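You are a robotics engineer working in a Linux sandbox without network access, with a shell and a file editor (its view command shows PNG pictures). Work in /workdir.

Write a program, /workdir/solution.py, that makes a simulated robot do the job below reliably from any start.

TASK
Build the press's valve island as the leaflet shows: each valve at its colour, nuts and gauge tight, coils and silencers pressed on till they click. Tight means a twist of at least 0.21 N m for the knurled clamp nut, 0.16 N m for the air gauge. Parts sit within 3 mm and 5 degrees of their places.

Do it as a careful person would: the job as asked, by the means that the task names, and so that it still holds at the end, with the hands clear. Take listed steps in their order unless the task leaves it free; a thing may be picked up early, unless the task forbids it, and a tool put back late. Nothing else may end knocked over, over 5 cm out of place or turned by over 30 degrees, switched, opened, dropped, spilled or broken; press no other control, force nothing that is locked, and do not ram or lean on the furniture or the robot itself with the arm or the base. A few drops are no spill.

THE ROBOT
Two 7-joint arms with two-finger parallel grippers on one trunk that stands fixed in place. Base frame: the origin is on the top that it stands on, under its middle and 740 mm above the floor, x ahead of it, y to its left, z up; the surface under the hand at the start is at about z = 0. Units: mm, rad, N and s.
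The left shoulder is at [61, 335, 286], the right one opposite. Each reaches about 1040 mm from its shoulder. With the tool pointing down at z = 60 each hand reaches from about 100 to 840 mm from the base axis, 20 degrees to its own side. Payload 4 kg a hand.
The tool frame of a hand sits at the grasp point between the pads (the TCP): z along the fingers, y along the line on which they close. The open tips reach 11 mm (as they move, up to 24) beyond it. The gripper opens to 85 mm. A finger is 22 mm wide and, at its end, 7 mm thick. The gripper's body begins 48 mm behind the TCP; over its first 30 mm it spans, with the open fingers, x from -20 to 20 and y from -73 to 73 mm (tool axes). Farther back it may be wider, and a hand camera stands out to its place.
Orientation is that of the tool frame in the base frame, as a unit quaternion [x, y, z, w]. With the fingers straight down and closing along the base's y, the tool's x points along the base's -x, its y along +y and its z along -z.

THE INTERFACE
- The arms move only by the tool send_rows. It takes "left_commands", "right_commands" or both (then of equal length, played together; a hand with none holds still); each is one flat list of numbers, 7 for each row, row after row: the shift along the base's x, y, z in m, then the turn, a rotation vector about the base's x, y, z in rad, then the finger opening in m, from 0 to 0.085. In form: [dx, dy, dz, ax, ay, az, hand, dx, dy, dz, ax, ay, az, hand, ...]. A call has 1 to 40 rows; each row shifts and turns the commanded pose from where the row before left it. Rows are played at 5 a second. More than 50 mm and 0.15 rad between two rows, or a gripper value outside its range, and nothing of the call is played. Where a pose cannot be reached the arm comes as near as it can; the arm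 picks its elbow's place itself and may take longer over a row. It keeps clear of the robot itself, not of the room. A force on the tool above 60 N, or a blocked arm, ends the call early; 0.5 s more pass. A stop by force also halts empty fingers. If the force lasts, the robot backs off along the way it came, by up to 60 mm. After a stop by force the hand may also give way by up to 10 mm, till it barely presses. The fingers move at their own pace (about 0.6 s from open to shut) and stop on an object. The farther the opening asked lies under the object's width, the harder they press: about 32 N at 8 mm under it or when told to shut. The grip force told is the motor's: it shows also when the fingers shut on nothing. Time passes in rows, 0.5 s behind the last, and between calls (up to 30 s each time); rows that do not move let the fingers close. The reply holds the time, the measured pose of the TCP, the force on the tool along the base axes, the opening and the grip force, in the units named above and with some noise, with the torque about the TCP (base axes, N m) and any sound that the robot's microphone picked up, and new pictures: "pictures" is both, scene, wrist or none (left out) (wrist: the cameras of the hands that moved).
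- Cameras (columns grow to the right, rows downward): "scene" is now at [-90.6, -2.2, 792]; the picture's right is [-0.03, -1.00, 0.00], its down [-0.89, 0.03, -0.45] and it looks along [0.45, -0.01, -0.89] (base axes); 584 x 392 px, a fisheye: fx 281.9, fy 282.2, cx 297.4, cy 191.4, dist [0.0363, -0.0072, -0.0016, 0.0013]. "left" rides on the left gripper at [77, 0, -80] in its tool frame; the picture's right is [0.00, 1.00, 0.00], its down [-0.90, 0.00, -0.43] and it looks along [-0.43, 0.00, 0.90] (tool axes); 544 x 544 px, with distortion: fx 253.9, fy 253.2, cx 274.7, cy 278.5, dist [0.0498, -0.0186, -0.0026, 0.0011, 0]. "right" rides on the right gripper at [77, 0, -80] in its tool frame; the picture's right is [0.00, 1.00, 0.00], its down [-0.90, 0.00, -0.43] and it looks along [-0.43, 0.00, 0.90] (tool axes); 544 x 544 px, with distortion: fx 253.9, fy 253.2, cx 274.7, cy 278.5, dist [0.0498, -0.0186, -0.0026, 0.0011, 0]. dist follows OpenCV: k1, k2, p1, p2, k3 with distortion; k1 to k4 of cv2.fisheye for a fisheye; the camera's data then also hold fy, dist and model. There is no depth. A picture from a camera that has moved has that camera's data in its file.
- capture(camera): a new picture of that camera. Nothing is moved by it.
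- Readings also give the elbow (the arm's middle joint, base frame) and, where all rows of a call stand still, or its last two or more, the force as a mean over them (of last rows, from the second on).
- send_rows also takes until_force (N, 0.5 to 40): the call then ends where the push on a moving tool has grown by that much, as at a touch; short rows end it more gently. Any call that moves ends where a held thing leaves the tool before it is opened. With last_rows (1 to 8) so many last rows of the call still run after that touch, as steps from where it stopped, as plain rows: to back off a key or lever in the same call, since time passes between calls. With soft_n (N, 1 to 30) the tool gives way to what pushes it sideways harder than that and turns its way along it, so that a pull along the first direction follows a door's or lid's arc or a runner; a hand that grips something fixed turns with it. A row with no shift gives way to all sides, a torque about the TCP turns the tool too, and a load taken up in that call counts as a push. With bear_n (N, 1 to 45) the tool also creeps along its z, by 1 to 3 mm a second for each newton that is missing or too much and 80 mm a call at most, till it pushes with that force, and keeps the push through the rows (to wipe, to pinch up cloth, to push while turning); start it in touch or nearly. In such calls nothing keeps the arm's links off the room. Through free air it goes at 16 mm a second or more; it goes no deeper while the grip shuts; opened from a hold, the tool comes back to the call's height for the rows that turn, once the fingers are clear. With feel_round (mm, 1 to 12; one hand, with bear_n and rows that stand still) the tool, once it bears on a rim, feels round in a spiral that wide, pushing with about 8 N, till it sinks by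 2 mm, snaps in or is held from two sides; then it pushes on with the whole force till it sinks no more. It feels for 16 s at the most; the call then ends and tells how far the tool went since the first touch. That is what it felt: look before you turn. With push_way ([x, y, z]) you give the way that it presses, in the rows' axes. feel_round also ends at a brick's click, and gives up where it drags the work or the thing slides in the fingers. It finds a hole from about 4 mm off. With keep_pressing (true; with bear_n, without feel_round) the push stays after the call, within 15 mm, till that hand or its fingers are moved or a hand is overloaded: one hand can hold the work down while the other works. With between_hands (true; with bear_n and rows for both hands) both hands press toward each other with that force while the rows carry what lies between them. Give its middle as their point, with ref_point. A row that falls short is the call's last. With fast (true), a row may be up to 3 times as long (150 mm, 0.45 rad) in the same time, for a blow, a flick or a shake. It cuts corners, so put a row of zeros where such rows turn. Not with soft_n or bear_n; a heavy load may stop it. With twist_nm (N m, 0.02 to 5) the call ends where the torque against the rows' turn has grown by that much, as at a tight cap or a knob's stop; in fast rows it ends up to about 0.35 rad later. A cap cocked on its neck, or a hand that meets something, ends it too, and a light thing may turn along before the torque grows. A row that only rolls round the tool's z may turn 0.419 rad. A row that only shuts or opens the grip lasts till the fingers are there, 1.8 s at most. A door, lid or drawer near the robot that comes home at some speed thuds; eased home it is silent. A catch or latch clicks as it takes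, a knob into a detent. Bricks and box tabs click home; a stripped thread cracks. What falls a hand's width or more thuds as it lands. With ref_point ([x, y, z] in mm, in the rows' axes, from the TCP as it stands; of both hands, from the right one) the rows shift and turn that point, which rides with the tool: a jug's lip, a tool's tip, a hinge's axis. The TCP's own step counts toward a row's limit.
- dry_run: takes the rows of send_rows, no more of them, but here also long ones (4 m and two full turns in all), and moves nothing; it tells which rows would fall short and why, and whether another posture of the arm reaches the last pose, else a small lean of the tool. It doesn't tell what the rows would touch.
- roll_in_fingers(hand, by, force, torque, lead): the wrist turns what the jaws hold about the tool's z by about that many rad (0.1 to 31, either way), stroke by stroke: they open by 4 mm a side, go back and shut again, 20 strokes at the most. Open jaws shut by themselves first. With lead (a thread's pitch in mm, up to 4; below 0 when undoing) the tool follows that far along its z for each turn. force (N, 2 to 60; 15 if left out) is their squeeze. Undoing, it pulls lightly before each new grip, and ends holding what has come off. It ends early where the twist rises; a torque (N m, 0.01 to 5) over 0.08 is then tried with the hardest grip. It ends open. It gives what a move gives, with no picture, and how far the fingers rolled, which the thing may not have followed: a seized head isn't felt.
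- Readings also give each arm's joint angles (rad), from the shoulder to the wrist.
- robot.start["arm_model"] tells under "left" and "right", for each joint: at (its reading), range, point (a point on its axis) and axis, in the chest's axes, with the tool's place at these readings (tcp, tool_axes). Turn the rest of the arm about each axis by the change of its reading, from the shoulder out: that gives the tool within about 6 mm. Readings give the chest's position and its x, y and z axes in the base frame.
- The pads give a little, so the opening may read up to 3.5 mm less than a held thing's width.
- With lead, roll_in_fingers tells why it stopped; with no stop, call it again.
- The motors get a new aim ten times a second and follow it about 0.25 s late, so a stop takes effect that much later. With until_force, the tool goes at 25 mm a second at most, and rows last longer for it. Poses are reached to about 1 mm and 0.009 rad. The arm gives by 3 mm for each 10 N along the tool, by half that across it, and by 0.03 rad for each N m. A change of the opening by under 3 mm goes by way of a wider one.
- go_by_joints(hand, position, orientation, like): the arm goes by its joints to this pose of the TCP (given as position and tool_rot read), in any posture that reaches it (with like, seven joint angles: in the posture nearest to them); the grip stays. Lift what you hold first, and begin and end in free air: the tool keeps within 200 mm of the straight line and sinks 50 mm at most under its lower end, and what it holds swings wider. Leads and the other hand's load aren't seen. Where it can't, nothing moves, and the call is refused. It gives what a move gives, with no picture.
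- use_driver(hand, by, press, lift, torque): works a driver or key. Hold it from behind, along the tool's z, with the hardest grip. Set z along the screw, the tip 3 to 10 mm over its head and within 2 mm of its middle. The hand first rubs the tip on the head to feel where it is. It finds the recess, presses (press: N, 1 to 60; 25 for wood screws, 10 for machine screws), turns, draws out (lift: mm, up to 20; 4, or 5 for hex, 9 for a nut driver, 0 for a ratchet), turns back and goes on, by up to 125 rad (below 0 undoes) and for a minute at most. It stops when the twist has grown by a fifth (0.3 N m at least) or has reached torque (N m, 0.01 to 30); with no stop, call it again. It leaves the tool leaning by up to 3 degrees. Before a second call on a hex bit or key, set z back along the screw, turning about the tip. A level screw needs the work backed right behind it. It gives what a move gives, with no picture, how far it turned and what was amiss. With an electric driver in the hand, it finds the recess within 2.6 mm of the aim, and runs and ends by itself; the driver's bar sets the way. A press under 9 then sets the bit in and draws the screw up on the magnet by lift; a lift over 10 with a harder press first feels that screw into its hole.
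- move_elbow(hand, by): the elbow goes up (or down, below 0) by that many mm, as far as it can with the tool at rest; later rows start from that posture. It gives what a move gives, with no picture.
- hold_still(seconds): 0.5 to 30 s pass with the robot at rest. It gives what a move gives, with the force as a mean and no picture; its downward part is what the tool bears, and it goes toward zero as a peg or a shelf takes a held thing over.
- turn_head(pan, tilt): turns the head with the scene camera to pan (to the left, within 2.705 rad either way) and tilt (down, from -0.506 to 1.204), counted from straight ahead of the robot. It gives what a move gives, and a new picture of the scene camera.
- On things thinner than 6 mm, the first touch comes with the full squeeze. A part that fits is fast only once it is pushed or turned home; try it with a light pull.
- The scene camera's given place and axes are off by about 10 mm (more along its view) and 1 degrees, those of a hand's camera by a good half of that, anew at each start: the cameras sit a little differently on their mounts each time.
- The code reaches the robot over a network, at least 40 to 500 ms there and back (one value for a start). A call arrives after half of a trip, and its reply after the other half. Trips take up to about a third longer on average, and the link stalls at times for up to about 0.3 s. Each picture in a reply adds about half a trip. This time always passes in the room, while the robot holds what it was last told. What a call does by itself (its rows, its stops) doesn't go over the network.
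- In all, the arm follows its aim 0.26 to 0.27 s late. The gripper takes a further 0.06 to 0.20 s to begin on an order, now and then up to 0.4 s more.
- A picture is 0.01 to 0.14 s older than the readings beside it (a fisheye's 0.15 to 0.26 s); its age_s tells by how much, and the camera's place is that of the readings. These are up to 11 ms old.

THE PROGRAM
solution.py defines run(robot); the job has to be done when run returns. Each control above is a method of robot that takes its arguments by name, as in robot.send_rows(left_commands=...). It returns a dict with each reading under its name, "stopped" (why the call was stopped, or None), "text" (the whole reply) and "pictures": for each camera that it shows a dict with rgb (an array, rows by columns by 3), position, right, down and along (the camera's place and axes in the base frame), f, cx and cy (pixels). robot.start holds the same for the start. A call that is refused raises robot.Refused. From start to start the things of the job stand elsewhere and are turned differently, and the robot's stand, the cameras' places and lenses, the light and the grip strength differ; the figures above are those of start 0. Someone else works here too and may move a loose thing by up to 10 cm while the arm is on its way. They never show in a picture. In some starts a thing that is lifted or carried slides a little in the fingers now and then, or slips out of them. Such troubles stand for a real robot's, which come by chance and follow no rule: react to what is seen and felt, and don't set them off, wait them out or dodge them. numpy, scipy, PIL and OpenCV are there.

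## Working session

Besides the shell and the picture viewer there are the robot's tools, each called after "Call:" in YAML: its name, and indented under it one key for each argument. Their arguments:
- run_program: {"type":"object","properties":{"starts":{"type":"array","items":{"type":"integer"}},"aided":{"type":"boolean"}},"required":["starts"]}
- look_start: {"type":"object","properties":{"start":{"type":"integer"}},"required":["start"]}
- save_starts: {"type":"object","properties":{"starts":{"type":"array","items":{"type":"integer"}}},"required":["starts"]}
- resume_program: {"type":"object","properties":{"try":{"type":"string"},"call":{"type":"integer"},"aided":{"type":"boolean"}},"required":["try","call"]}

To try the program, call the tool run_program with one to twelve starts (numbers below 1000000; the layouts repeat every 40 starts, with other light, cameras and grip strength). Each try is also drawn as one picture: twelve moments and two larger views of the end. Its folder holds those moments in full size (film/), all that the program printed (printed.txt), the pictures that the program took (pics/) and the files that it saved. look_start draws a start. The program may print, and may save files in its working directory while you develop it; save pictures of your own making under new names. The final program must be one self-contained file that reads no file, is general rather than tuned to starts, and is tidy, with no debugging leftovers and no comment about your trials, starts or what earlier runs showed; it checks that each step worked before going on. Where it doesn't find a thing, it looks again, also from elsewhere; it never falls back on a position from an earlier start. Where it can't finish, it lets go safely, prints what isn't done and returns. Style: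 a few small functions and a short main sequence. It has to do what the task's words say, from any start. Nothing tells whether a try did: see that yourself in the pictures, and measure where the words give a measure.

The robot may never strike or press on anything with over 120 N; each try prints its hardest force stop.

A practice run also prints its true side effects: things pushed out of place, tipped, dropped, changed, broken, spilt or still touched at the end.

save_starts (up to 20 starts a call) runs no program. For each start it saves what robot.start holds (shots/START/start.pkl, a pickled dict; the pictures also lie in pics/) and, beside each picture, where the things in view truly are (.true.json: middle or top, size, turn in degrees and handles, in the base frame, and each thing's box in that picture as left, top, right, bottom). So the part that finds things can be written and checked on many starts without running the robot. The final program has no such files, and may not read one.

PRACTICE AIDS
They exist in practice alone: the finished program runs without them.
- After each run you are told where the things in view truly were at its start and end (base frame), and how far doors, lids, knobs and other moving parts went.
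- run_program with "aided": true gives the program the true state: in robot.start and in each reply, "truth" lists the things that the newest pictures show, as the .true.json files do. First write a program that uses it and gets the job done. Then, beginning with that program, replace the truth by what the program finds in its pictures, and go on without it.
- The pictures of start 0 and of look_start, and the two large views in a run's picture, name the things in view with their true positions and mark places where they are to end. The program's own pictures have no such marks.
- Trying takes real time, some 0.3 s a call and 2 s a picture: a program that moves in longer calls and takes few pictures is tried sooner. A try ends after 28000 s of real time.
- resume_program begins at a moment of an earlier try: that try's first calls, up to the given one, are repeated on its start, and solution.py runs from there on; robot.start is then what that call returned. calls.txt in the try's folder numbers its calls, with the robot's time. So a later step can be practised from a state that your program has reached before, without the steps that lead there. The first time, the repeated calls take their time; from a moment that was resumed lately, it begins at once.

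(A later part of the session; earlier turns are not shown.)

```bash
cd /workdir; wc -l src/*.py; cat src/a_geom.py src/d_models.py
```

```text
   64 src/a_geom.py
   59 src/b_view.py
   73 src/c_cal.py
  211 src/d_models.py
  275 src/e_see.py
  184 src/f_arm.py
  161 src/g_bench.py
  372 src/h_job.py
   82 src/z_dbg.py
 1481 total
"""Builds the valve island: finds each part with the hand cameras, fits it, and checks that it sits."""
import re
from contextlib import contextmanager, suppress
from dataclasses import dataclass
from functools import cache
from itertools import permutations, product

import cv2
import numpy as np
from numpy import pi, radians
from numpy.linalg import inv, norm
from scipy.optimize import least_squares
from scipy.spatial.transform import Rotation


class Failed(Exception):
    """A step did not work."""


class Blocked(Failed):
    """The hand could not work at the pose that was chosen."""


class Slipped(Failed):
    """The held part left the fingers."""


# ---------------------------------------------------------------- poses (4 x 4, mm)

def pose(p=(0, 0, 0), turn=(0, 0, 0)):
    p, turn = np.asarray(p, float), np.asarray(turn, float)
    T = np.zeros(np.broadcast_shapes(p.shape, turn.shape)[:-1] + (4, 4))
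    T[..., :3, :3] = Rotation.from_rotvec(turn.reshape(-1, 3)).as_matrix().reshape(*turn.shape, 3)
    T[..., :3, 3], T[..., 3, 3] = p, 1
    return T


def turned(axis, angle):
    return pose(turn=np.multiply.outer(angle, np.eye(3)["xyz".index(axis)]))


def raised(T, height):
    return pose((0, 0, height)) @ T


def apply(T, points):
    return points @ np.swapaxes(T[..., :3, :3], -1, -2) + T[..., None, :3, 3]


def step(a, b):
    """Shift and rotation vector, in base axes, from pose a to pose b."""
    return np.r_[b[:3, 3] - a[:3, 3], Rotation.from_matrix(b[:3, :3] @ a[:3, :3].T).as_rotvec()]


def wrap(angle):
    return (angle + pi) % (2 * pi) - pi


def grid(*axes):
    return np.stack(np.meshgrid(*axes, indexing="ij"), -1).astype(float)


DOWN = turned("y", pi)
YAWS = turned("z", np.arange(24) * pi / 12)


# ---------------------------------------------------------------- shapes of the things

YELLOW, RED, GREEN, BLUE, BLACK, WHITE, PALE, HOLE, GREY, ANY = range(10)


@dataclass(eq=False)
class Solid:
    """A convex piece of one colour: a lower and an upper outline."""
    low: np.ndarray
    high: np.ndarray
    colour: int = GREY

    def __post_init__(self):
        self.corners = np.r_[self.low, self.high]
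        self.middle = self.corners.mean(0)

    def skin(self, spacing):
        """Points all over the surface."""
        def between(a, b):
            return np.linspace(a, b, int(norm(a - b, axis=-1).max() / spacing) + 2).reshape(-1, 3)
        low, high = (between(r, np.roll(r, 1, 0)) for r in (self.low, self.high))
        points = np.r_[between(low, high), between(low, low.mean(0) + 0 * low), between(high, high.mean(0) + 0 * high)]
        return points[np.unique(np.round((points - self.middle) / spacing * 1.2), axis=0, return_index=True)[1]]


def prism(outline, z0, z1, colour, at):
    low, high = (np.c_[outline + at, np.full(len(outline), z)] for z in (z0, z1))
    return Solid(low, high, colour)


def box(x, y, z0, z1, colour=GREY, at=(0, 0)):
    return prism(np.array([(-x, -y), (x, -y), (x, y), (-x, y)]) / 2, z0, z1, colour, at)


def rod(diameter, z0, z1, colour=GREY, at=(0, 0)):
    angles = np.arange(24) * pi / 12
    return prism(np.c_[np.cos(angles), np.sin(angles)] * diameter / 2, z0, z1, colour, at)


def spots(diameter, z, places, colour=HOLE):
    return [rod(diameter, z, z, colour, at) for at in places]


def fingertip(gap):
    """How far the fingertips reach beyond the TCP at this opening."""
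    return np.sqrt(57.15 ** 2 - (gap / 2 - 4.9) ** 2) - 32


def finger_solids(gap):
    """The gripper as its own camera sees it, in the tool's frame."""
    tip, solids = fingertip(gap), [box(44, 76, -100, -52)]
    for side in (-1, 1):
        y = side * gap / 2
        solids += [box(24, 15, tip - 39, tip + 1, at=(0, y + side * 7)),
                   Solid(box(40, 72, -90, -90, at=(0, side * 40)).low,
                         box(36, 36, tip - 39, tip - 39, at=(0, y + side * 17)).low)]
    return solids


PLAY = 10.0


@cache
def hand_skin(width):
    """Points on the fingers, swept from this width to PLAY more, and points on the rest of the hand."""
    tip, wide = fingertip(width), width + PLAY
    fingers = [box(22, PLAY / 2 + thick, tip - to, tip - since, at=(0, side * (width / 2 + PLAY / 4 + thick / 2)))
               for side in (-1, 1) for thick, since, to in ((7.5, 0, 6), (13, 6, 40))]
    body = [box(32, wide + 60, tip - 58, tip - 42), box(34, 132, -92, tip - 58), box(92, 76, -160, -85, at=(-9, 0)),
            box(96, 84, -175, -82, at=(48, 0)), rod(92, -340, -160)]
    return np.concatenate([s.skin(5) for s in fingers]), np.concatenate([s.skin(17) for s in body])


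@dataclass(eq=False)
class Hold:
    """A way to pinch a thing: along which of its axes, at what height, over what width and how deep at most."""
    axis: str
    height: float
    width: float
    deepest: float = 12

    def __post_init__(self):
        closing = {"x": turned("z", pi / 2), "y": np.eye(4), "z": turned("x", pi / 2)}[self.axis]
        pads = [(0, depth) for depth in (12, 9, 6, 4, 3) if depth <= self.deepest] + [(-6, 5), (6, 5)]
        aside, depth, face, lean, flip = np.array([(*pad, *angles) for pad in pads for angles in product(
            np.arange(4) * pi / 2, radians(np.arange(-60, 61, 15)), (0, pi))]).T
        tips = np.c_[aside - 11 * np.sin(lean), 0 * aside, 11 * abs(np.sin(lean)) - depth]
        self.grasps = (pose((0, 0, self.height)) @ closing @ turned("y", face) @ pose(tips) @ turned("y", lean)
                       @ DOWN @ turned("z", flip) @ pose((0, 0, -fingertip(self.width))))
        self.costs = 4 / depth + abs(aside) / 6 + abs(lean) / 2
        self.straight = (aside == 0) & (face == 0) & (abs(lean) < 0.01)


@dataclass(eq=False)
class Kind:
    """A sort of thing. Its frame: z up from its foot.

    tilts: how it can rest (degrees about x and y); toppling: tilts from which it falls onto its foot; folds: how
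    often it looks the same in a full turn; even: it is the same upside down."""
    name: str
    solids: list
    tilts: tuple = ((0, 0),)
    folds: int = 1
    holds: tuple = ()
    stride: float = 15
    even: bool = False
    toppling: tuple = ()

    def __post_init__(self):
        self.corners = np.concatenate([s.corners for s in self.solids])
        self.colours = np.array([ANY] + [s.colour for s in self.solids])
        self.middle = (self.corners.min(0) + self.corners.max(0)) / 2
        self.half = self.corners.max(0) - self.middle
        self.radius = norm(self.corners - self.middle, axis=1).max()
        self.ways = np.array([self.rested(pose(turn=radians((*tilt, 0))) @ pose(-self.middle))
                              for tilt in self.tilts + self.toppling])
        self.twins = turned("z", np.arange(self.folds) * 2 * pi / self.folds)
        if self.even:
            flip = pose(self.middle) @ turned("x", pi) @ pose(-self.middle)
            self.twins = np.r_[self.twins, self.twins @ flip]

    def twin(self, T, like):
        """Of the poses that leave the thing as it is at T, the one that is turned most like the other."""
        return max(T @ self.twins, key=lambda twin: np.sum(twin[:3, :3] * like[:3, :3]))

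    def apart(self, a, b):
        """Distance and angle between two poses of the thing."""
        b = self.twin(b, a)
        angle = norm(step(a, b)[3:]) if self.folds < 24 else np.arccos(np.clip(a[:3, 2] @ b[:3, 2], -1, 1))
        return norm(apply(a - b, self.middle)), angle

    def tilt(self, T):
        return np.arccos(np.clip(abs(T[..., 2, 2]) if self.even else T[..., 2, 2], -1, 1))

    def rested(self, T, z=0.0):
        return raised(T, z - apply(T, self.corners)[:, 2].min())

    def rests(self):
        """The ways it can rest on the table, with its middle over the origin."""
        for way in self.ways[:len(self.tilts)]:
            span = 360 if abs(way[2, 2]) < 0.99 and not self.even else 360 / self.folds
            yield from turned("z", radians(np.arange(0, span, self.stride))) @ way


def valve(name, colour):
    return Kind(name + " valve", [box(21.2, 55.2, 0, 13), box(21.2, 55.2, 13, 28.4, colour), rod(8.4, 28.4, 47.6, GREY, (0, 14))],
                ((0, 0), (0, 90), (0, -90), (90, 0), (-90, 0), (158, 0)), 1, (Hold("y", 19, 56), Hold("x", 19, 22)))


def round_part(name, solids, *holds):
    return Kind(name, solids, ANY_WAY, 24, holds)


ANY_WAY = ((0, 0), (0, 90), (0, 180))
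PLATE_HOLES, STUD_HOLES = [(0, y) for y in range(-20, 21, 10)], ((-100, 0), (100, 0))
PLATE = Kind("throttle plate", [box(21.5, 55.5, 0, 12, YELLOW), *spots(5.2, 12.1, PLATE_HOLES),
                                *spots(5.2, -0.1, PLATE_HOLES)],
             ((0, 0), (0, 90), (90, 0)), 2, (Hold("y", 6, 56), Hold("x", 6, 22), Hold("z", 6, 12)), even=True)
VALVES = {RED: valve("red", RED), GREEN: valve("green", GREEN), BLUE: valve("blue", BLUE),
          YELLOW: valve("yellow", YELLOW)}
BAR = Kind("clamp bar", [box(224, 18, 0, 10, BLACK), *spots(9, 10.1, STUD_HOLES, ANY),
                         *spots(9, -0.1, STUD_HOLES, ANY)],
           ((0, 0), (90, 0)), 2, (Hold("y", 5, 18), Hold("z", 5, 10)), stride=4, even=True, toppling=((45, 0),))
NUT = round_part("clamp nut", [rod(16, 0, 4, YELLOW), rod(28, 4, 14, YELLOW), *spots(8.6, 14.1, [0]),
                               *spots(8.6, -0.1, [0])], Hold("y", 9, 28, 6), Hold("z", 7, 14))
COIL = round_part("coil", [rod(22, 0, 22, BLACK), rod(11, 22, 29, BLACK), rod(11, 29, 32, ANY)],
                  Hold("y", 16, 22), Hold("z", 16, 32))
SILENCER = round_part("silencer", [rod(7, 0, 14, BLACK), rod(15.5, 14, 19.5, BLACK), rod(16, 19.5, 46.9, PALE),
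                                   rod(15.5, 47, 47, WHITE)], Hold("y", 33, 16), Hold("z", 23.5, 47))
GAUGE = round_part("air gauge", [rod(8, 0, 8, YELLOW), rod(15, 8, 15.9, YELLOW), rod(38, 16, 16, GREY),
                                 rod(39.4, 16, 36, BLACK), rod(36.4, 36.1, 36.1, WHITE)],
                   Hold("y", 27, 40, 6), Hold("z", 18, 36))
PARTS = [PLATE, *VALVES.values(), BAR, NUT, COIL, SILENCER, GAUGE]

RACK = Kind("rack", [box(37, 180, 0, 17.9), box(37, 180, 18, 18, WHITE)], folds=2, stride=5)
RACK_HOLES = [(SILENCER, (0, 65, 4)), (SILENCER, (0, 15, 4)), (GAUGE, (0, -50, 10))]
LEAFLET = Kind("leaflet", [box(213 - 0.73 * z, 436, z, z + 15, at=(94.5 + 0.145 * z, 0)) for z in range(0, 270, 15)])
ROBOT = Kind("robot", [rod(104, 0, 150), box(90, 64, 0, 800, at=(-25, 0)),
                       *(rod(96, 0, 700, at=(60, y)) for y in (-330, 330))])
STATIONS, STUDS = (60, 20, -20, -60), ((-14, 100), (-14, -100))
GAUGE_PORT, FITTINGS = (0, 154.7), ((25, -157.7), (-25, -157.7))
MANIFOLD = Kind("manifold", [
    box(112, 420, 0, 6), box(89, 358, 6, TOP, WHITE), box(14, 134, 10, 26, at=(52, 0)), rod(18, TOP, 44, at=GAUGE_PORT),
    *(rod(7, TOP, 96, at=at) for at in STUDS), *(rod(14, TOP, 50, at=at) for at in FITTINGS),
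    *(rod(4, TOP, 55, at=at) for at in product((-20, 20), STATIONS))])


@dataclass(eq=False)
class Thing:
    kind: Kind
    T: np.ndarray
    quality: float = 1.0
    gain: float = 0.0
    shown: float = 1.0

    @property
    def merit(self):
        return self.gain * self.quality * (1.1 if self.kind.tilt(self.T) < 0.3 else 1)

    @property
    def middle(self):
        return apply(self.T, self.kind.middle)[0]

    def overlaps(self, other):
        return self.contains(other.middle) or other.contains(self.middle)

    def contains(self, point):
        margin = (4, 4, 20 if self.kind is RACK else 4)
        return (abs(apply(inv(self.T), point) - self.kind.middle) < self.kind.half + margin).all()
```

```bash
cd /workdir; cat src/f_arm.py
```

```text
# ---------------------------------------------------------------- the arms

UPPER_ARM, FOREARM, HAND = 421.0, 314.0, 309.0
MAST = np.array([-25.0, 0])
CRUISE = 125.0


class Arm:
    def __init__(self, robot, name):
        self.robot, self.name, self.side = robot, name, 1 if name == "left" else -1
        self.shoulder = np.array([60, 330 * self.side, 286.0])
        self.parking = pose((176, 650 * self.side, 340), (0, 0, self.side * 2.8)) @ DOWN
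        self.mount, self.opening, self.width, self.held = np.zeros(6), 85.0, 75.0, None
        self.note(robot.start)
        self.goal = self.T

    def note(self, reply):
        self.gap, self.stopped = reply[self.name + "_finger_gap"], reply["stopped"] or ""
        self.T = pose(reply[self.name + "_position"], Rotation.from_quat(reply[self.name + "_tool_rot"]).as_rotvec())
        self.clicked = bool(re.search("heard.*(snap|click)", reply["text"]))

    def call(self, control, **arguments):
        try:
            reply = getattr(self.robot, control)(**arguments)
        except self.robot.Refused as refusal:
            raise Blocked(f"the robot refused: {refusal}") from None
        self.note(reply)
        if self.held and self.gap < self.width - 5:
            self.held = None
            raise Slipped("it slipped out of the fingers")
        return reply

    def send(self, steps, **options):
        rows = np.c_[np.array(steps) * [1e-3, 1e-3, 1e-3, 1, 1, 1], np.full(len(steps), self.opening / 1000)]
        return self.call("send_rows", **{self.name + "_commands": rows.ravel().tolist()}, **options)

    def stay(self, rows=2, **options):
        return self.send(np.zeros((rows, 6)), **options)

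    def set_fingers(self, opening):
        if opening != self.opening:
            self.opening = opening
            self.stay(3)

    def open(self, width):
        """Opens the fingers enough for a thing of this width."""
        self.held, self.width = None, width
        self.set_fingers(width + PLAY)

    def grip(self, thing):
        """Closes the fingers on a thing, whose pose is given in the tool's frame."""
        self.set_fingers(max(self.width - 10, 0))
        if abs(self.gap - self.width) > 3.5:
            raise Blocked("the fingers did not close on it")
        self.held = thing

    def rise(self):
        if not self.held:
            self.open(self.width)
        self.settle(hovering(self.T, self.skin()), 5)

    def let_go(self):
        self.open(self.width)
        if lean(self.T) > 0.1:
            self.shift(self.T @ pose((0, 0, -15)), 8)
        self.rise()

    def screw(self, torque, lead, depth):
        """Turns what is between the fingers till it takes this torque or is so deep. Tells whether it got tight."""
        self.held = self.opening = None
        lowest = self.T[2, 3] - depth
        for _ in range(6):
            angle = min((self.T[2, 3] - lowest) / lead * 2 * pi, 31)
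            if angle < 1.5:
                break
            self.call("roll_in_fingers", hand=self.name, by=angle, force=15, torque=torque, lead=lead)
            if "torque asked for" in self.stopped:
                return True
        return False

    def unscrew(self, lead):
        self.call("roll_in_fingers", hand=self.name, by=-8, force=30, lead=-lead)

    def tug(self):
        """Pulls lightly on the held thing. Tells whether it is fast."""
        start = self.T
        fast = self.shift(raised(start, 4), 0.5, until_force=4)
        self.shift(start, 1.0)
        return fast

    def look(self):
        picture = self.stay(pictures="wrist")["pictures"][self.name]
        return View(picture, self.T, self.gap, self.mount)

    def shift(self, goal, stride=30.0, **options):
        """Moves in a straight line, so many mm a row. Tells whether a touch ended the move."""
        way = step(self.T, goal)
        rows = int(max(norm(way[:3]) / stride, norm(way[3:]) / 0.12)) + 1
        for done in range(0, rows, 40):
            self.send([way / rows] * min(40, rows - done), **options)
            if "force" in self.stopped or "blocked" in self.stopped:
                return True
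        return False

    def settle(self, goal, within=0.7, **options):
        """Moves till the readings agree with the goal."""
        for attempt in range(5):
            miss = norm(step(self.T, goal) * (1, 1, 0.7, 100, 100, 100))
            if miss < within * (1 + attempt / 4):
                return
            if self.shift(goal, **options):
                raise Blocked("the hand met something")
        if miss > within + 3:
            raise Blocked("the hand does not get there")

    def joints(self, T):
        """Joint angles for these poses with the elbow up (signs of the left arm)."""
        wrist = T[..., :3, 3] - HAND * T[..., :3, 2] - self.shoulder
        span = np.clip(norm(wrist, axis=-1), 120, UPPER_ARM + FOREARM - 0.1)
        bearing = np.arctan2(wrist[..., 1], wrist[..., 0])
        lift = (np.arctan2(norm(wrist[..., :2], axis=-1), wrist[..., 2])
                - np.arccos((UPPER_ARM ** 2 + span ** 2 - FOREARM ** 2) / (2 * UPPER_ARM * span)))
        elbow = np.arccos((span ** 2 - UPPER_ARM ** 2 - FOREARM ** 2) / (2 * UPPER_ARM * FOREARM))
        R = turned("y", -lift - elbow) @ turned("z", -bearing) @ T
        way = np.where(R[..., 0, 2] < 0, -1, 1)
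        return np.stack([-bearing, lift, 0 * lift, elbow, np.arctan2(way * R[..., 1, 2], way * R[..., 0, 2]),
                         way * np.arccos(R[..., 2, 2].clip(-1, 1)),
                         np.arctan2(-way * R[..., 2, 1], way * R[..., 2, 0])], -1)

    def tool(self, q):
        """The poses that these joint angles give."""
        return (pose(self.shoulder) @ turned("z", -q[..., 0]) @ turned("y", q[..., 1]) @ pose((0, 0, UPPER_ARM))
                @ turned("y", q[..., 3]) @ pose((0, 0, FOREARM)) @ turned("z", q[..., 4]) @ turned("y", q[..., 5])
                @ turned("z", q[..., 6] + pi) @ pose((0, 0, HAND)))

    def strain(self, low, high):
        """How hard it is to work between these lower and upper poses; infinite where out of reach."""
        both = np.stack([low, high])
        q, wrist = self.joints(both), (both[..., :3, 3] - HAND * both[..., :3, 2] - self.shoulder)[..., :2]
        mast = MAST - self.shoulder[:2]
        passing = norm(wrist * np.clip(wrist @ mast / (wrist ** 2).sum(-1), 0, 1)[..., None] - mast, axis=-1)
        room = np.stack([(2.5 - q[..., 3]) / 0.15, (q[..., 3] - 0.3) / 0.4, (1.99 - abs(q[..., 5])) / 0.2,
                         (2.95 - abs(q[..., 6])) / 0.4, (passing - 80) / 40, (2.6 - abs(q[..., 0])) / 0.3,
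                         (0.9 - abs(q - q[::-1]).max(-1)) / 0.3]).min(1)
        return np.where(room.min(0) > 0, ((1 - room.clip(0, 1)) ** 2).sum(0) + 0.3 * abs(q[0, ..., 4]), np.inf)

    def effort(self, T):
        """How far the joints have to turn to reach these poses."""
        return abs(self.joints(T) - self.joints(self.T)).max(-1)

    def swing(self, T):
        like = self.joints(T) * np.resize([self.side, 1], 7)
        self.call("go_by_joints", hand=self.name, position=T[:3, 3].tolist(), like=like.tolist(),
                  orientation=Rotation.from_matrix(T[:3, :3]).as_quat().tolist())
        if norm(self.T[:3, 3] - T[:3, 3]) > 15:
            raise Blocked("the arm stopped on its way")

    def skin(self):
        """Points on the fingers and what they hold, and points on the rest of the hand."""
        fingers, body = hand_skin(self.width)
        if self.held:
            fingers = np.r_[fingers, *(apply(self.held.T, solid.skin(6)) for solid in self.held.kind.solids)]
        return fingers, body


def lifted(T, skin, height):
    """These poses, raised where needed till the hand's lowest point is at this height."""
    lowest = (np.float32(T[..., 2, :3]) @ np.float32(np.concatenate(skin).T)).min(-1) + T[..., 2, 3]
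    return pose(np.multiply.outer(np.maximum(height - lowest, 0), (0, 0, 1))) @ T


def hovering(T, skin):
    """These poses, raised till they pass over all that stands on the manifold."""
    return lifted(T, skin, CRUISE)


def lean(T):
    return np.arccos(np.clip(-T[..., 2, 2], -1, 1))


def awkwardness(T):
    return np.where(lean(T) < radians(61), lean(T) + 1.5 * lean(T) ** 2, np.inf)
```

```bash
cd /workdir; cat src/h_job.py
```

```text
# ---------------------------------------------------------------- getting one's bearings

SIGHTS = [(300, (-0.15, 0), None), (200, (-0.3, 0.4), (0, 1)), (200, (0.1, -0.2), (1, 0)),
          (280, (-0.3, -0.5), (0, -1)), (200, (-0.3, 0.1), (-1, 0))]
LOOKOUTS = level_grid((-290, -120, 120, 350), (-600, -360, -120, 120, 360, 600), 0).reshape(-1, 3)


def find_manifold(bench):
    """Clears the head camera's view and finds the manifold and the leaflet roughly."""
    for arm in bench.arms:
        arm.settle(raised(arm.T, max(0, 330 - arm.T[2, 3])), 30)
        arm.swing(arm.parking)
    for pan, tilt in ((0, 1.15), (0.25, 1.0), (-0.25, 1.0), (0, 0.85)):
        view = View(bench.robot.turn_head(pan=pan, tilt=tilt)["pictures"]["scene"])
        manifold = locate_manifold(view)
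        leaflet = None if manifold is None else locate_leaflet(view, manifold)
        if leaflet is not None:
            bench.manifold, bench.leaflet = manifold, pose(-manifold[:3, 3]) @ leaflet
            return
    raise Failed("the manifold and its leaflet are not to be seen")


def calibrate(bench, arm):
    """Measures the manifold's pose and how this hand's camera is mounted, from several sides."""
    sightings = []
    for distance, ray, side in 2 * SIGHTS:
        with bench.trying():
            bench.aim_camera(apply(bench.manifold, np.array([0, 0, TOP]))[0], distance, ray, side, [arm])
            sightings += see_ports(arm.look(), bench.manifold, 18 if sightings else 50)
        if sightings:
            bench.manifold, arm.mount, misfit = adjust(sightings, bench.manifold)
            if len(sightings) >= len(SIGHTS) and misfit < 0.6:
                return
    raise Failed(f"the {arm.name} camera does not show the manifold clearly")


def read_labels(bench):
    """The valves in the order of the colour labels on the manifold's front."""
    labels = apply(bench.manifold, grid((-44.5,), STATIONS, (18, 20, 22))[0])
    for side in ((-1, 0), (-0.8, 0.6), (-0.8, -0.6)):
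        with bench.trying():
            bench.aim_camera(labels.mean((0, 1)), 200, (-0.5, 0), side)
            view = bench.look()
            scores = view.sample(view.colours, labels).mean(1)
            order = max(permutations(VALVES), key=lambda order: scores[range(4), order].sum())
            if scores[range(4), order].min() > 0:
                return [VALVES[colour] for colour in order]
    raise Failed("the colour labels cannot be read")


def search(bench, kinds, near):
    """Looks over the bench, beginning near this point, till it knows a part for each entry of kinds."""
    places = apply(bench.manifold, LOOKOUTS)
    places = [near, *sorted(places, key=lambda place: norm(place - near))]
    for place in places:
        if all(len(bench.known(kind)) >= kinds.count(kind) for kind in kinds):
            return
        with bench.trying():
            bench.aim_camera(place, 340)
            bench.observe()


def survey(bench):
    """Looks over the bench around the manifold, from left to right."""
    places = apply(bench.manifold, level_grid((-120, 150), (360, 120, -120, -360), 0))
    for place in places.swapaxes(0, 1).reshape(-1, 3):
        with bench.trying():
            bench.aim_camera(place, 340)
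            bench.observe()


# ---------------------------------------------------------------- taking a part and setting it down

SPOTS = level_grid(np.arange(130, 600, 25), np.arange(-250, 251, 25), 0).reshape(-1, 3)
UNMOVED, SLIDING, SWINGING = np.array([[0.05, 0.05, slide, 0, swing, 0.002]
                                       for slide, swing in ((0.05, 0.002), (3, 0.002), (3, 0.1))])


def settings(kind, grasps, width):
    """For each way to rest and each grasp: the hand's pose that sets the part down so at the origin, and its cost."""
    rests = (kind.ways[:, None] @ kind.twins).reshape(-1, 1, 4, 4)
    exact = rests @ grasps
    T = lifted(exact, hand_skin(width), 2)
    drop = (T - exact)[..., 2, 3]
    return T, np.where(drop < 9, 12 * kind.tilt(rests) + awkwardness(T) + drop / 3, np.inf)


def choose_grasp(bench, seat):
    """The best part, arm, width and hand pose: for going straight to the seat, or else by way of the table."""
    options, kind, everything = [], seat.kind, bench.relief()
    reliefs = {thing: bench.relief(without=thing) for thing in bench.known(kind)}
    for hold in kind.holds:
        skin, grasps = hand_skin(hold.width), hold.grasps
        onward = np.minimum(bench.rate(seat.T @ kind.twins[:, None] @ grasps, skin, everything).min(1),
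                            8 + settings(kind, grasps, hold.width)[1].min(0))
        for thing, relief in reliefs.items():
            T = thing.T @ kind.twins[:, None] @ grasps
            costs = bench.rate(T, skin, relief) + onward[:, None] + hold.costs + 3 * (1 - thing.quality)
            arm, *best = np.unravel_index(costs.argmin(), costs.shape)
            options.append((costs.min(), thing, bench.arms[arm], hold.width, T[*best]))
    if not options or min(cost for cost, *_ in options) == np.inf:
        raise Failed("there is none within reach")
    return min(options, key=lambda option: option[0])[1:]


def approach(bench, seat):
    """Brings a hand over a part that it has just seen from close by. Returns the part and the pose to grip it at."""
    seen, sought = [], None
    for attempt in range(8):
        thing, arm, width, goal = choose_grasp(bench, seat)
        sure = thing in seen and norm(thing.middle - sought.middle) < 70
        if sure or (lean(goal) < 0.3 and thing is not sought):
            bench.use(arm)
            arm.open(width)
            bench.travel(hovering(goal, arm.skin()))
        else:
            bench.aim_camera(thing.middle, 200, side=turned("z", 2.4 * attempt)[:2, 0] if attempt else None, arms=[arm])
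        if sure:
            return thing, goal
        seen, sought = bench.observe(), thing
    bench.loose = [other for other in bench.loose if other is not thing]
    raise Failed("it is not where it seemed to be")


def pick(bench, thing, goal):
    """Goes down round the part, checks that it is still there, grips and lifts it."""
    arm, grasp = bench.arm, inv(thing.T) @ goal
    arm.settle(hovering(goal, arm.skin()), 1.2)
    arm.settle(goal, 1.5, stride=5, until_force=5)
    seen = examine(in_shade(bench.look()), thing.kind, thing.T, ON_TABLE / 2, reach=7)
    if seen.quality < 0.5 or thing.kind.apart(seen.T, thing.T)[0] > 5:
        raise Blocked("it has been moved")
    arm.settle(seen.T @ grasp, 1.0, until_force=5)
    offset = apply(inv(arm.T) @ seen.T - inv(grasp), thing.kind.middle)[0]
    arm.grip(Thing(thing.kind, pose(offset * (1, 0, 1)) @ inv(grasp)))
    bench.loose.remove(thing)
    arm.rise()


def follow_held(bench):
    """Looks whether the part has slid up or down or has swung in the fingers, and returns its pose."""
    arm, view = bench.arm, in_shade(bench.look())
    kind, was = arm.held.kind, arm.T @ arm.held.T
    pads = arm.T @ pose((0, 0, fingertip(arm.width) - 4)) @ turned("y", np.arctan2(arm.T[2, 0], arm.T[2, 2]))
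    best = examine(view, kind, was, UNMOVED, pads)
    for freedom, swings, margin in ((SLIDING, (0,), 0.08), (SWINGING, (-0.15, 0, 0.15), 0.2)):
        guesses = pads @ pose(grid((0,), (0,), (-8, -4, 0, 4)), grid((0,), swings, (0,))) @ inv(pads) @ was
        moved = max((examine(view, kind, T, freedom, pads) for T in guesses.reshape(-1, 4, 4)), key=lambda t: t.quality)
        if moved.quality > max(best.quality + margin, 0.65):
            best = moved
    arm.held = Thing(kind, inv(arm.T) @ best.T, best.quality)
    return best.T


def choose_spot(bench):
    """The hand's pose that puts the held part on a free spot that both hands reach, as nearly upright as it can."""
    arm, relief = bench.arm, bench.relief()
    T, costs = (values[:, 0] for values in settings(arm.held.kind, inv(arm.held.T)[None], arm.width))
    shared = SPOTS[np.all([abs(norm((SPOTS - a.shoulder)[:, :2], axis=1) - 480) < 170 for a in bench.arms], axis=0)]
    room = relief.room(shared)
    places, ways = np.argsort(-room)[:40], np.argsort(costs)[:4]
    goals = pose(shared[places] + (0, 0, 2))[:, None, None] @ YAWS[:, None] @ T[ways]
    costs = costs[ways] - room[places, None, None].clip(0, 110) / 25 + np.zeros(goals.shape[:3])
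    return bench.easiest(goals.reshape(-1, 4, 4), arm.skin(), relief, [arm], costs.ravel())[1]


def set_down(bench):
    follow_held(bench)
    arm, kind, goal = bench.arm, bench.arm.held.kind, choose_spot(bench)
    bench.travel(hovering(goal, arm.skin()))
    arm.settle(raised(goal, 10), 1.0, stride=5, until_force=5)
    arm.shift(raised(goal, -3), 1.0, until_force=3)
    bench.loose.append(Thing(kind, kind.rested(arm.T @ arm.held.T)))
    arm.let_go()
    bench.observe()


# ---------------------------------------------------------------- fitting a part

ON_SEAT = np.array([0.1, 0.1, 3, 0.004, 0.004, 0.004])


@dataclass(eq=False)
class Seat:
    """Where a part goes, and how it is fastened there.

    entry: the height above the seat at which the part meets its pin or hole; thread: the last part of that way, which
    it has to be screwed; slack: how much of that is left for later; started: it is on its thread already."""
    kind: Kind
    T: np.ndarray
    entry: float
    press: float = 0
    torque: float = 0
    lead: float = 0
    thread: float = 0
    slack: float = 0
    started: bool = False
    turns: int = 0

    def bears(self, T, above=0.0, aside=2.0):
        """Whether a part at this pose is on the seat, or by up to so much above it."""
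        miss = apply(T - self.T, self.kind.middle)[0]
        return (norm(miss[:2]) < aside and -3 < miss[2] < above + 2
                and self.kind.apart(self.T, T)[1] < aside * (0.015 if self.kind is BAR else 0.045))


def seats_on(manifold, valves):
    """The seats in the leaflet's order. The first nut is tightened last: alone it would lever the bar off."""
    def at(x, y, z):
        return manifold @ pose((x, y, z), (0, 0, -pi / 2))

    def nut(stud, **how):
        return Seat(NUT, at(*stud, 84), 12, torque=0.3, lead=1.25, thread=8, **how)

    return [Seat(GAUGE, at(*GAUGE_PORT, 36), 8, torque=0.22, lead=1.0, thread=4),
            *(Seat(PLATE, at(0, y, 34), 21) for y in STATIONS),
            *(Seat(kind, at(0, y, 46), 9) for kind, y in zip(valves, STATIONS)),
            Seat(BAR, at(-14, 0, 74), 22),
            nut(STUDS[0], slack=1), nut(STUDS[1]), nut(STUDS[0], started=True),
            *(Seat(COIL, at(14, y, 74), 20, press=18) for y in STATIONS),
            *(Seat(SILENCER, at(*fitting, 36.5), 13.5, press=18) for fitting in FITTINGS)]


def line_up(bench, seat):
    """Brings the held part to just above its seat."""
    arm = bench.arm
    for _ in range(3):
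        goals = seat.T @ seat.kind.twins @ inv(arm.held.T)
        goal = bench.easiest(goals, hand_skin(arm.width), bench.relief(), [arm])[1]
        bench.travel(hovering(goal, arm.skin()))
        if Seat(seat.kind, arm.T @ arm.held.T, 0).bears(follow_held(bench)):
            break
    goal = seat.kind.twin(seat.T, arm.T @ arm.held.T) @ inv(arm.held.T)
    arm.settle(hovering(goal, arm.skin()), 1.2)
    arm.settle(raised(goal, seat.entry + 5), 0.6, stride=5, until_force=5)


def push_home(bench, seat):
    """Lowers the part till it touches, feels for the way in, and presses. Tells whether it went all the way."""
    arm = bench.arm
    goal = seat.kind.twin(seat.T, arm.T @ arm.held.T) @ inv(arm.held.T)
    arm.shift(raised(goal, -2), 1.5, until_force=4)
    clicked = arm.clicked
    if not clicked and (seat.press or arm.T[2, 3] > goal[2, 3] + seat.thread + 1):
        arm.stay(3, bear_n=seat.press or 8, feel_round=3, push_way=[0, 0, -1])
        clicked = arm.clicked
    return seat.bears(follow_held(bench), seat.thread, 5) and (clicked or not seat.press or arm.tug())


def insert(bench, seat):
    """Puts the held part on its seat and keeps hold of it."""
    for _ in range(3):
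        line_up(bench, seat)
        if push_home(bench, seat):
            return
        bench.arm.rise()
    raise Failed("it does not go onto its seat")


def screw_home(bench, seat):
    """Screws the held part down, if the tool is along its axis. Tells whether that is done."""
    arm = bench.arm
    height = (arm.T @ arm.held.T - seat.T)[2, 3]
    if lean(arm.T) > 0.05 or norm((arm.T - seat.T)[:2, 3]) > 3:
        arm.let_go()
        return False
    seat.turns += 1
    if seat.turns > 2:
        arm.unscrew(seat.lead)
    return arm.screw(seat.torque, seat.lead, height - seat.slack if seat.slack else height + 3) or seat.slack > 0


def regrip(bench, seat, T):
    """Grips a part that stands on its seat at this pose, with the tool along its axis."""
    hold = seat.kind.holds[0]
    skin, goals = hand_skin(hold.width), T @ seat.kind.twins[:, None] @ hold.grasps[hold.straight]
    costs = np.tile(hold.costs[hold.straight], len(goals))
    arm, goal = bench.easiest(goals.reshape(-1, 4, 4), skin, bench.relief(), bench.arms, costs)
    bench.use(arm)
    arm.open(hold.width)
    bench.travel(hovering(goal, skin))
    arm.settle(hovering(goal, skin), 1.2)
    arm.settle(goal, stride=5, until_force=5)
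    arm.grip(Thing(seat.kind, inv(goal) @ T))


def find_on_seat(bench, seat):
    """Lets go and looks. Returns the part's pose if it stands on its seat or on the way down to it."""
    bench.arm.let_go()
    for side in (None, (-1, 0), (1, 0)):
        if side or lean(bench.arm.T) > 0.3 or norm((bench.arm.T - seat.T)[:2, 3]) > 20:
            bench.aim_camera(apply(seat.T, seat.kind.middle)[0], 150, (-0.45, 0), side)
        view = bench.look()
        seen = max((examine(view, seat.kind, raised(seat.T, z), ON_SEAT) for z in np.arange(0, seat.entry + 3, 4)),
                   key=lambda thing: thing.quality)
        if seen.quality > 0.5 and seat.bears(seen.T, seat.entry):
            return seen.T
    return None


def fetch(bench, seat, wanted):
    """Picks up a part for this seat; looks for parts first if there are fewer than wanted."""
    bench.arm.rise()
    if bench.arm.held:
        set_down(bench)
    if bench.lost is not None or not bench.known(seat.kind):
        near, bench.lost = bench.arm.T[:3, 3] * (1, 1, 0) if bench.lost is None else bench.lost, None
        search(bench, [seat.kind] * wanted, near)
    pick(bench, *approach(bench, seat))


def fit(bench, seat, wanted):
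    """Fetches a part and fixes it on its seat, trying again when something goes wrong."""
    bench.fitted = [thing for thing in bench.fitted if not np.array_equal(thing.T, seat.T)]
    standing = seat.T if seat.started else None
    for _ in range(15):
        done = at_seat = False
        with bench.trying():
            if standing is None:
                fetch(bench, seat, wanted)
                at_seat = True
                insert(bench, seat)
            else:
                regrip(bench, seat, standing)
                standing, at_seat = None, True
                if not (seat.lead or push_home(bench, seat)):
                    raise Failed("it is stuck on its way down")
            done = not seat.lead or screw_home(bench, seat)
        if at_seat and (done or not bench.arm.held) and bench.over_manifold(bench.arm.T[:3, 3]):
            with bench.trying():
                standing = find_on_seat(bench, seat)
                if done and standing is not None and seat.bears(standing, seat.slack):
                    return bench.fitted.append(Thing(seat.kind, seat.T))
                raise Failed("it does not sit right")
    raise Failed(f"the {seat.kind.name}: {bench.trouble}")


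def get_ready(bench):
    """Finds the manifold, the cameras' mounts and the parts. Returns the seats to be filled."""
    find_manifold(bench)
    for arm in bench.arms[::-1]:
        calibrate(bench, arm)
    seats = seats_on(bench.manifold, read_labels(bench))
    survey(bench)
    return seats


def stand_back(bench):
    """Puts down what is still held and takes the hand away."""
    for _ in range(3):
        with bench.trying():
            bench.arm.rise()
            if bench.arm.held:
                set_down(bench)
    with bench.trying():
        if bench.manifold is not None:
            bench.travel(bench.arm.parking)


def run(robot):
    bench, seats = Bench(robot), None
    try:
        seats = get_ready(bench)
        while seats:
            fit(bench, seats[0], sum(seat.kind is seats[0].kind and not seat.started for seat in seats))
            seats.pop(0)
        print("The valve island is built.")
    except Failed as why:
        print(f"Stopped: {why}. Not fitted:", ", ".join(seat.kind.name for seat in seats) if seats else "every part")
    stand_back(bench)
```

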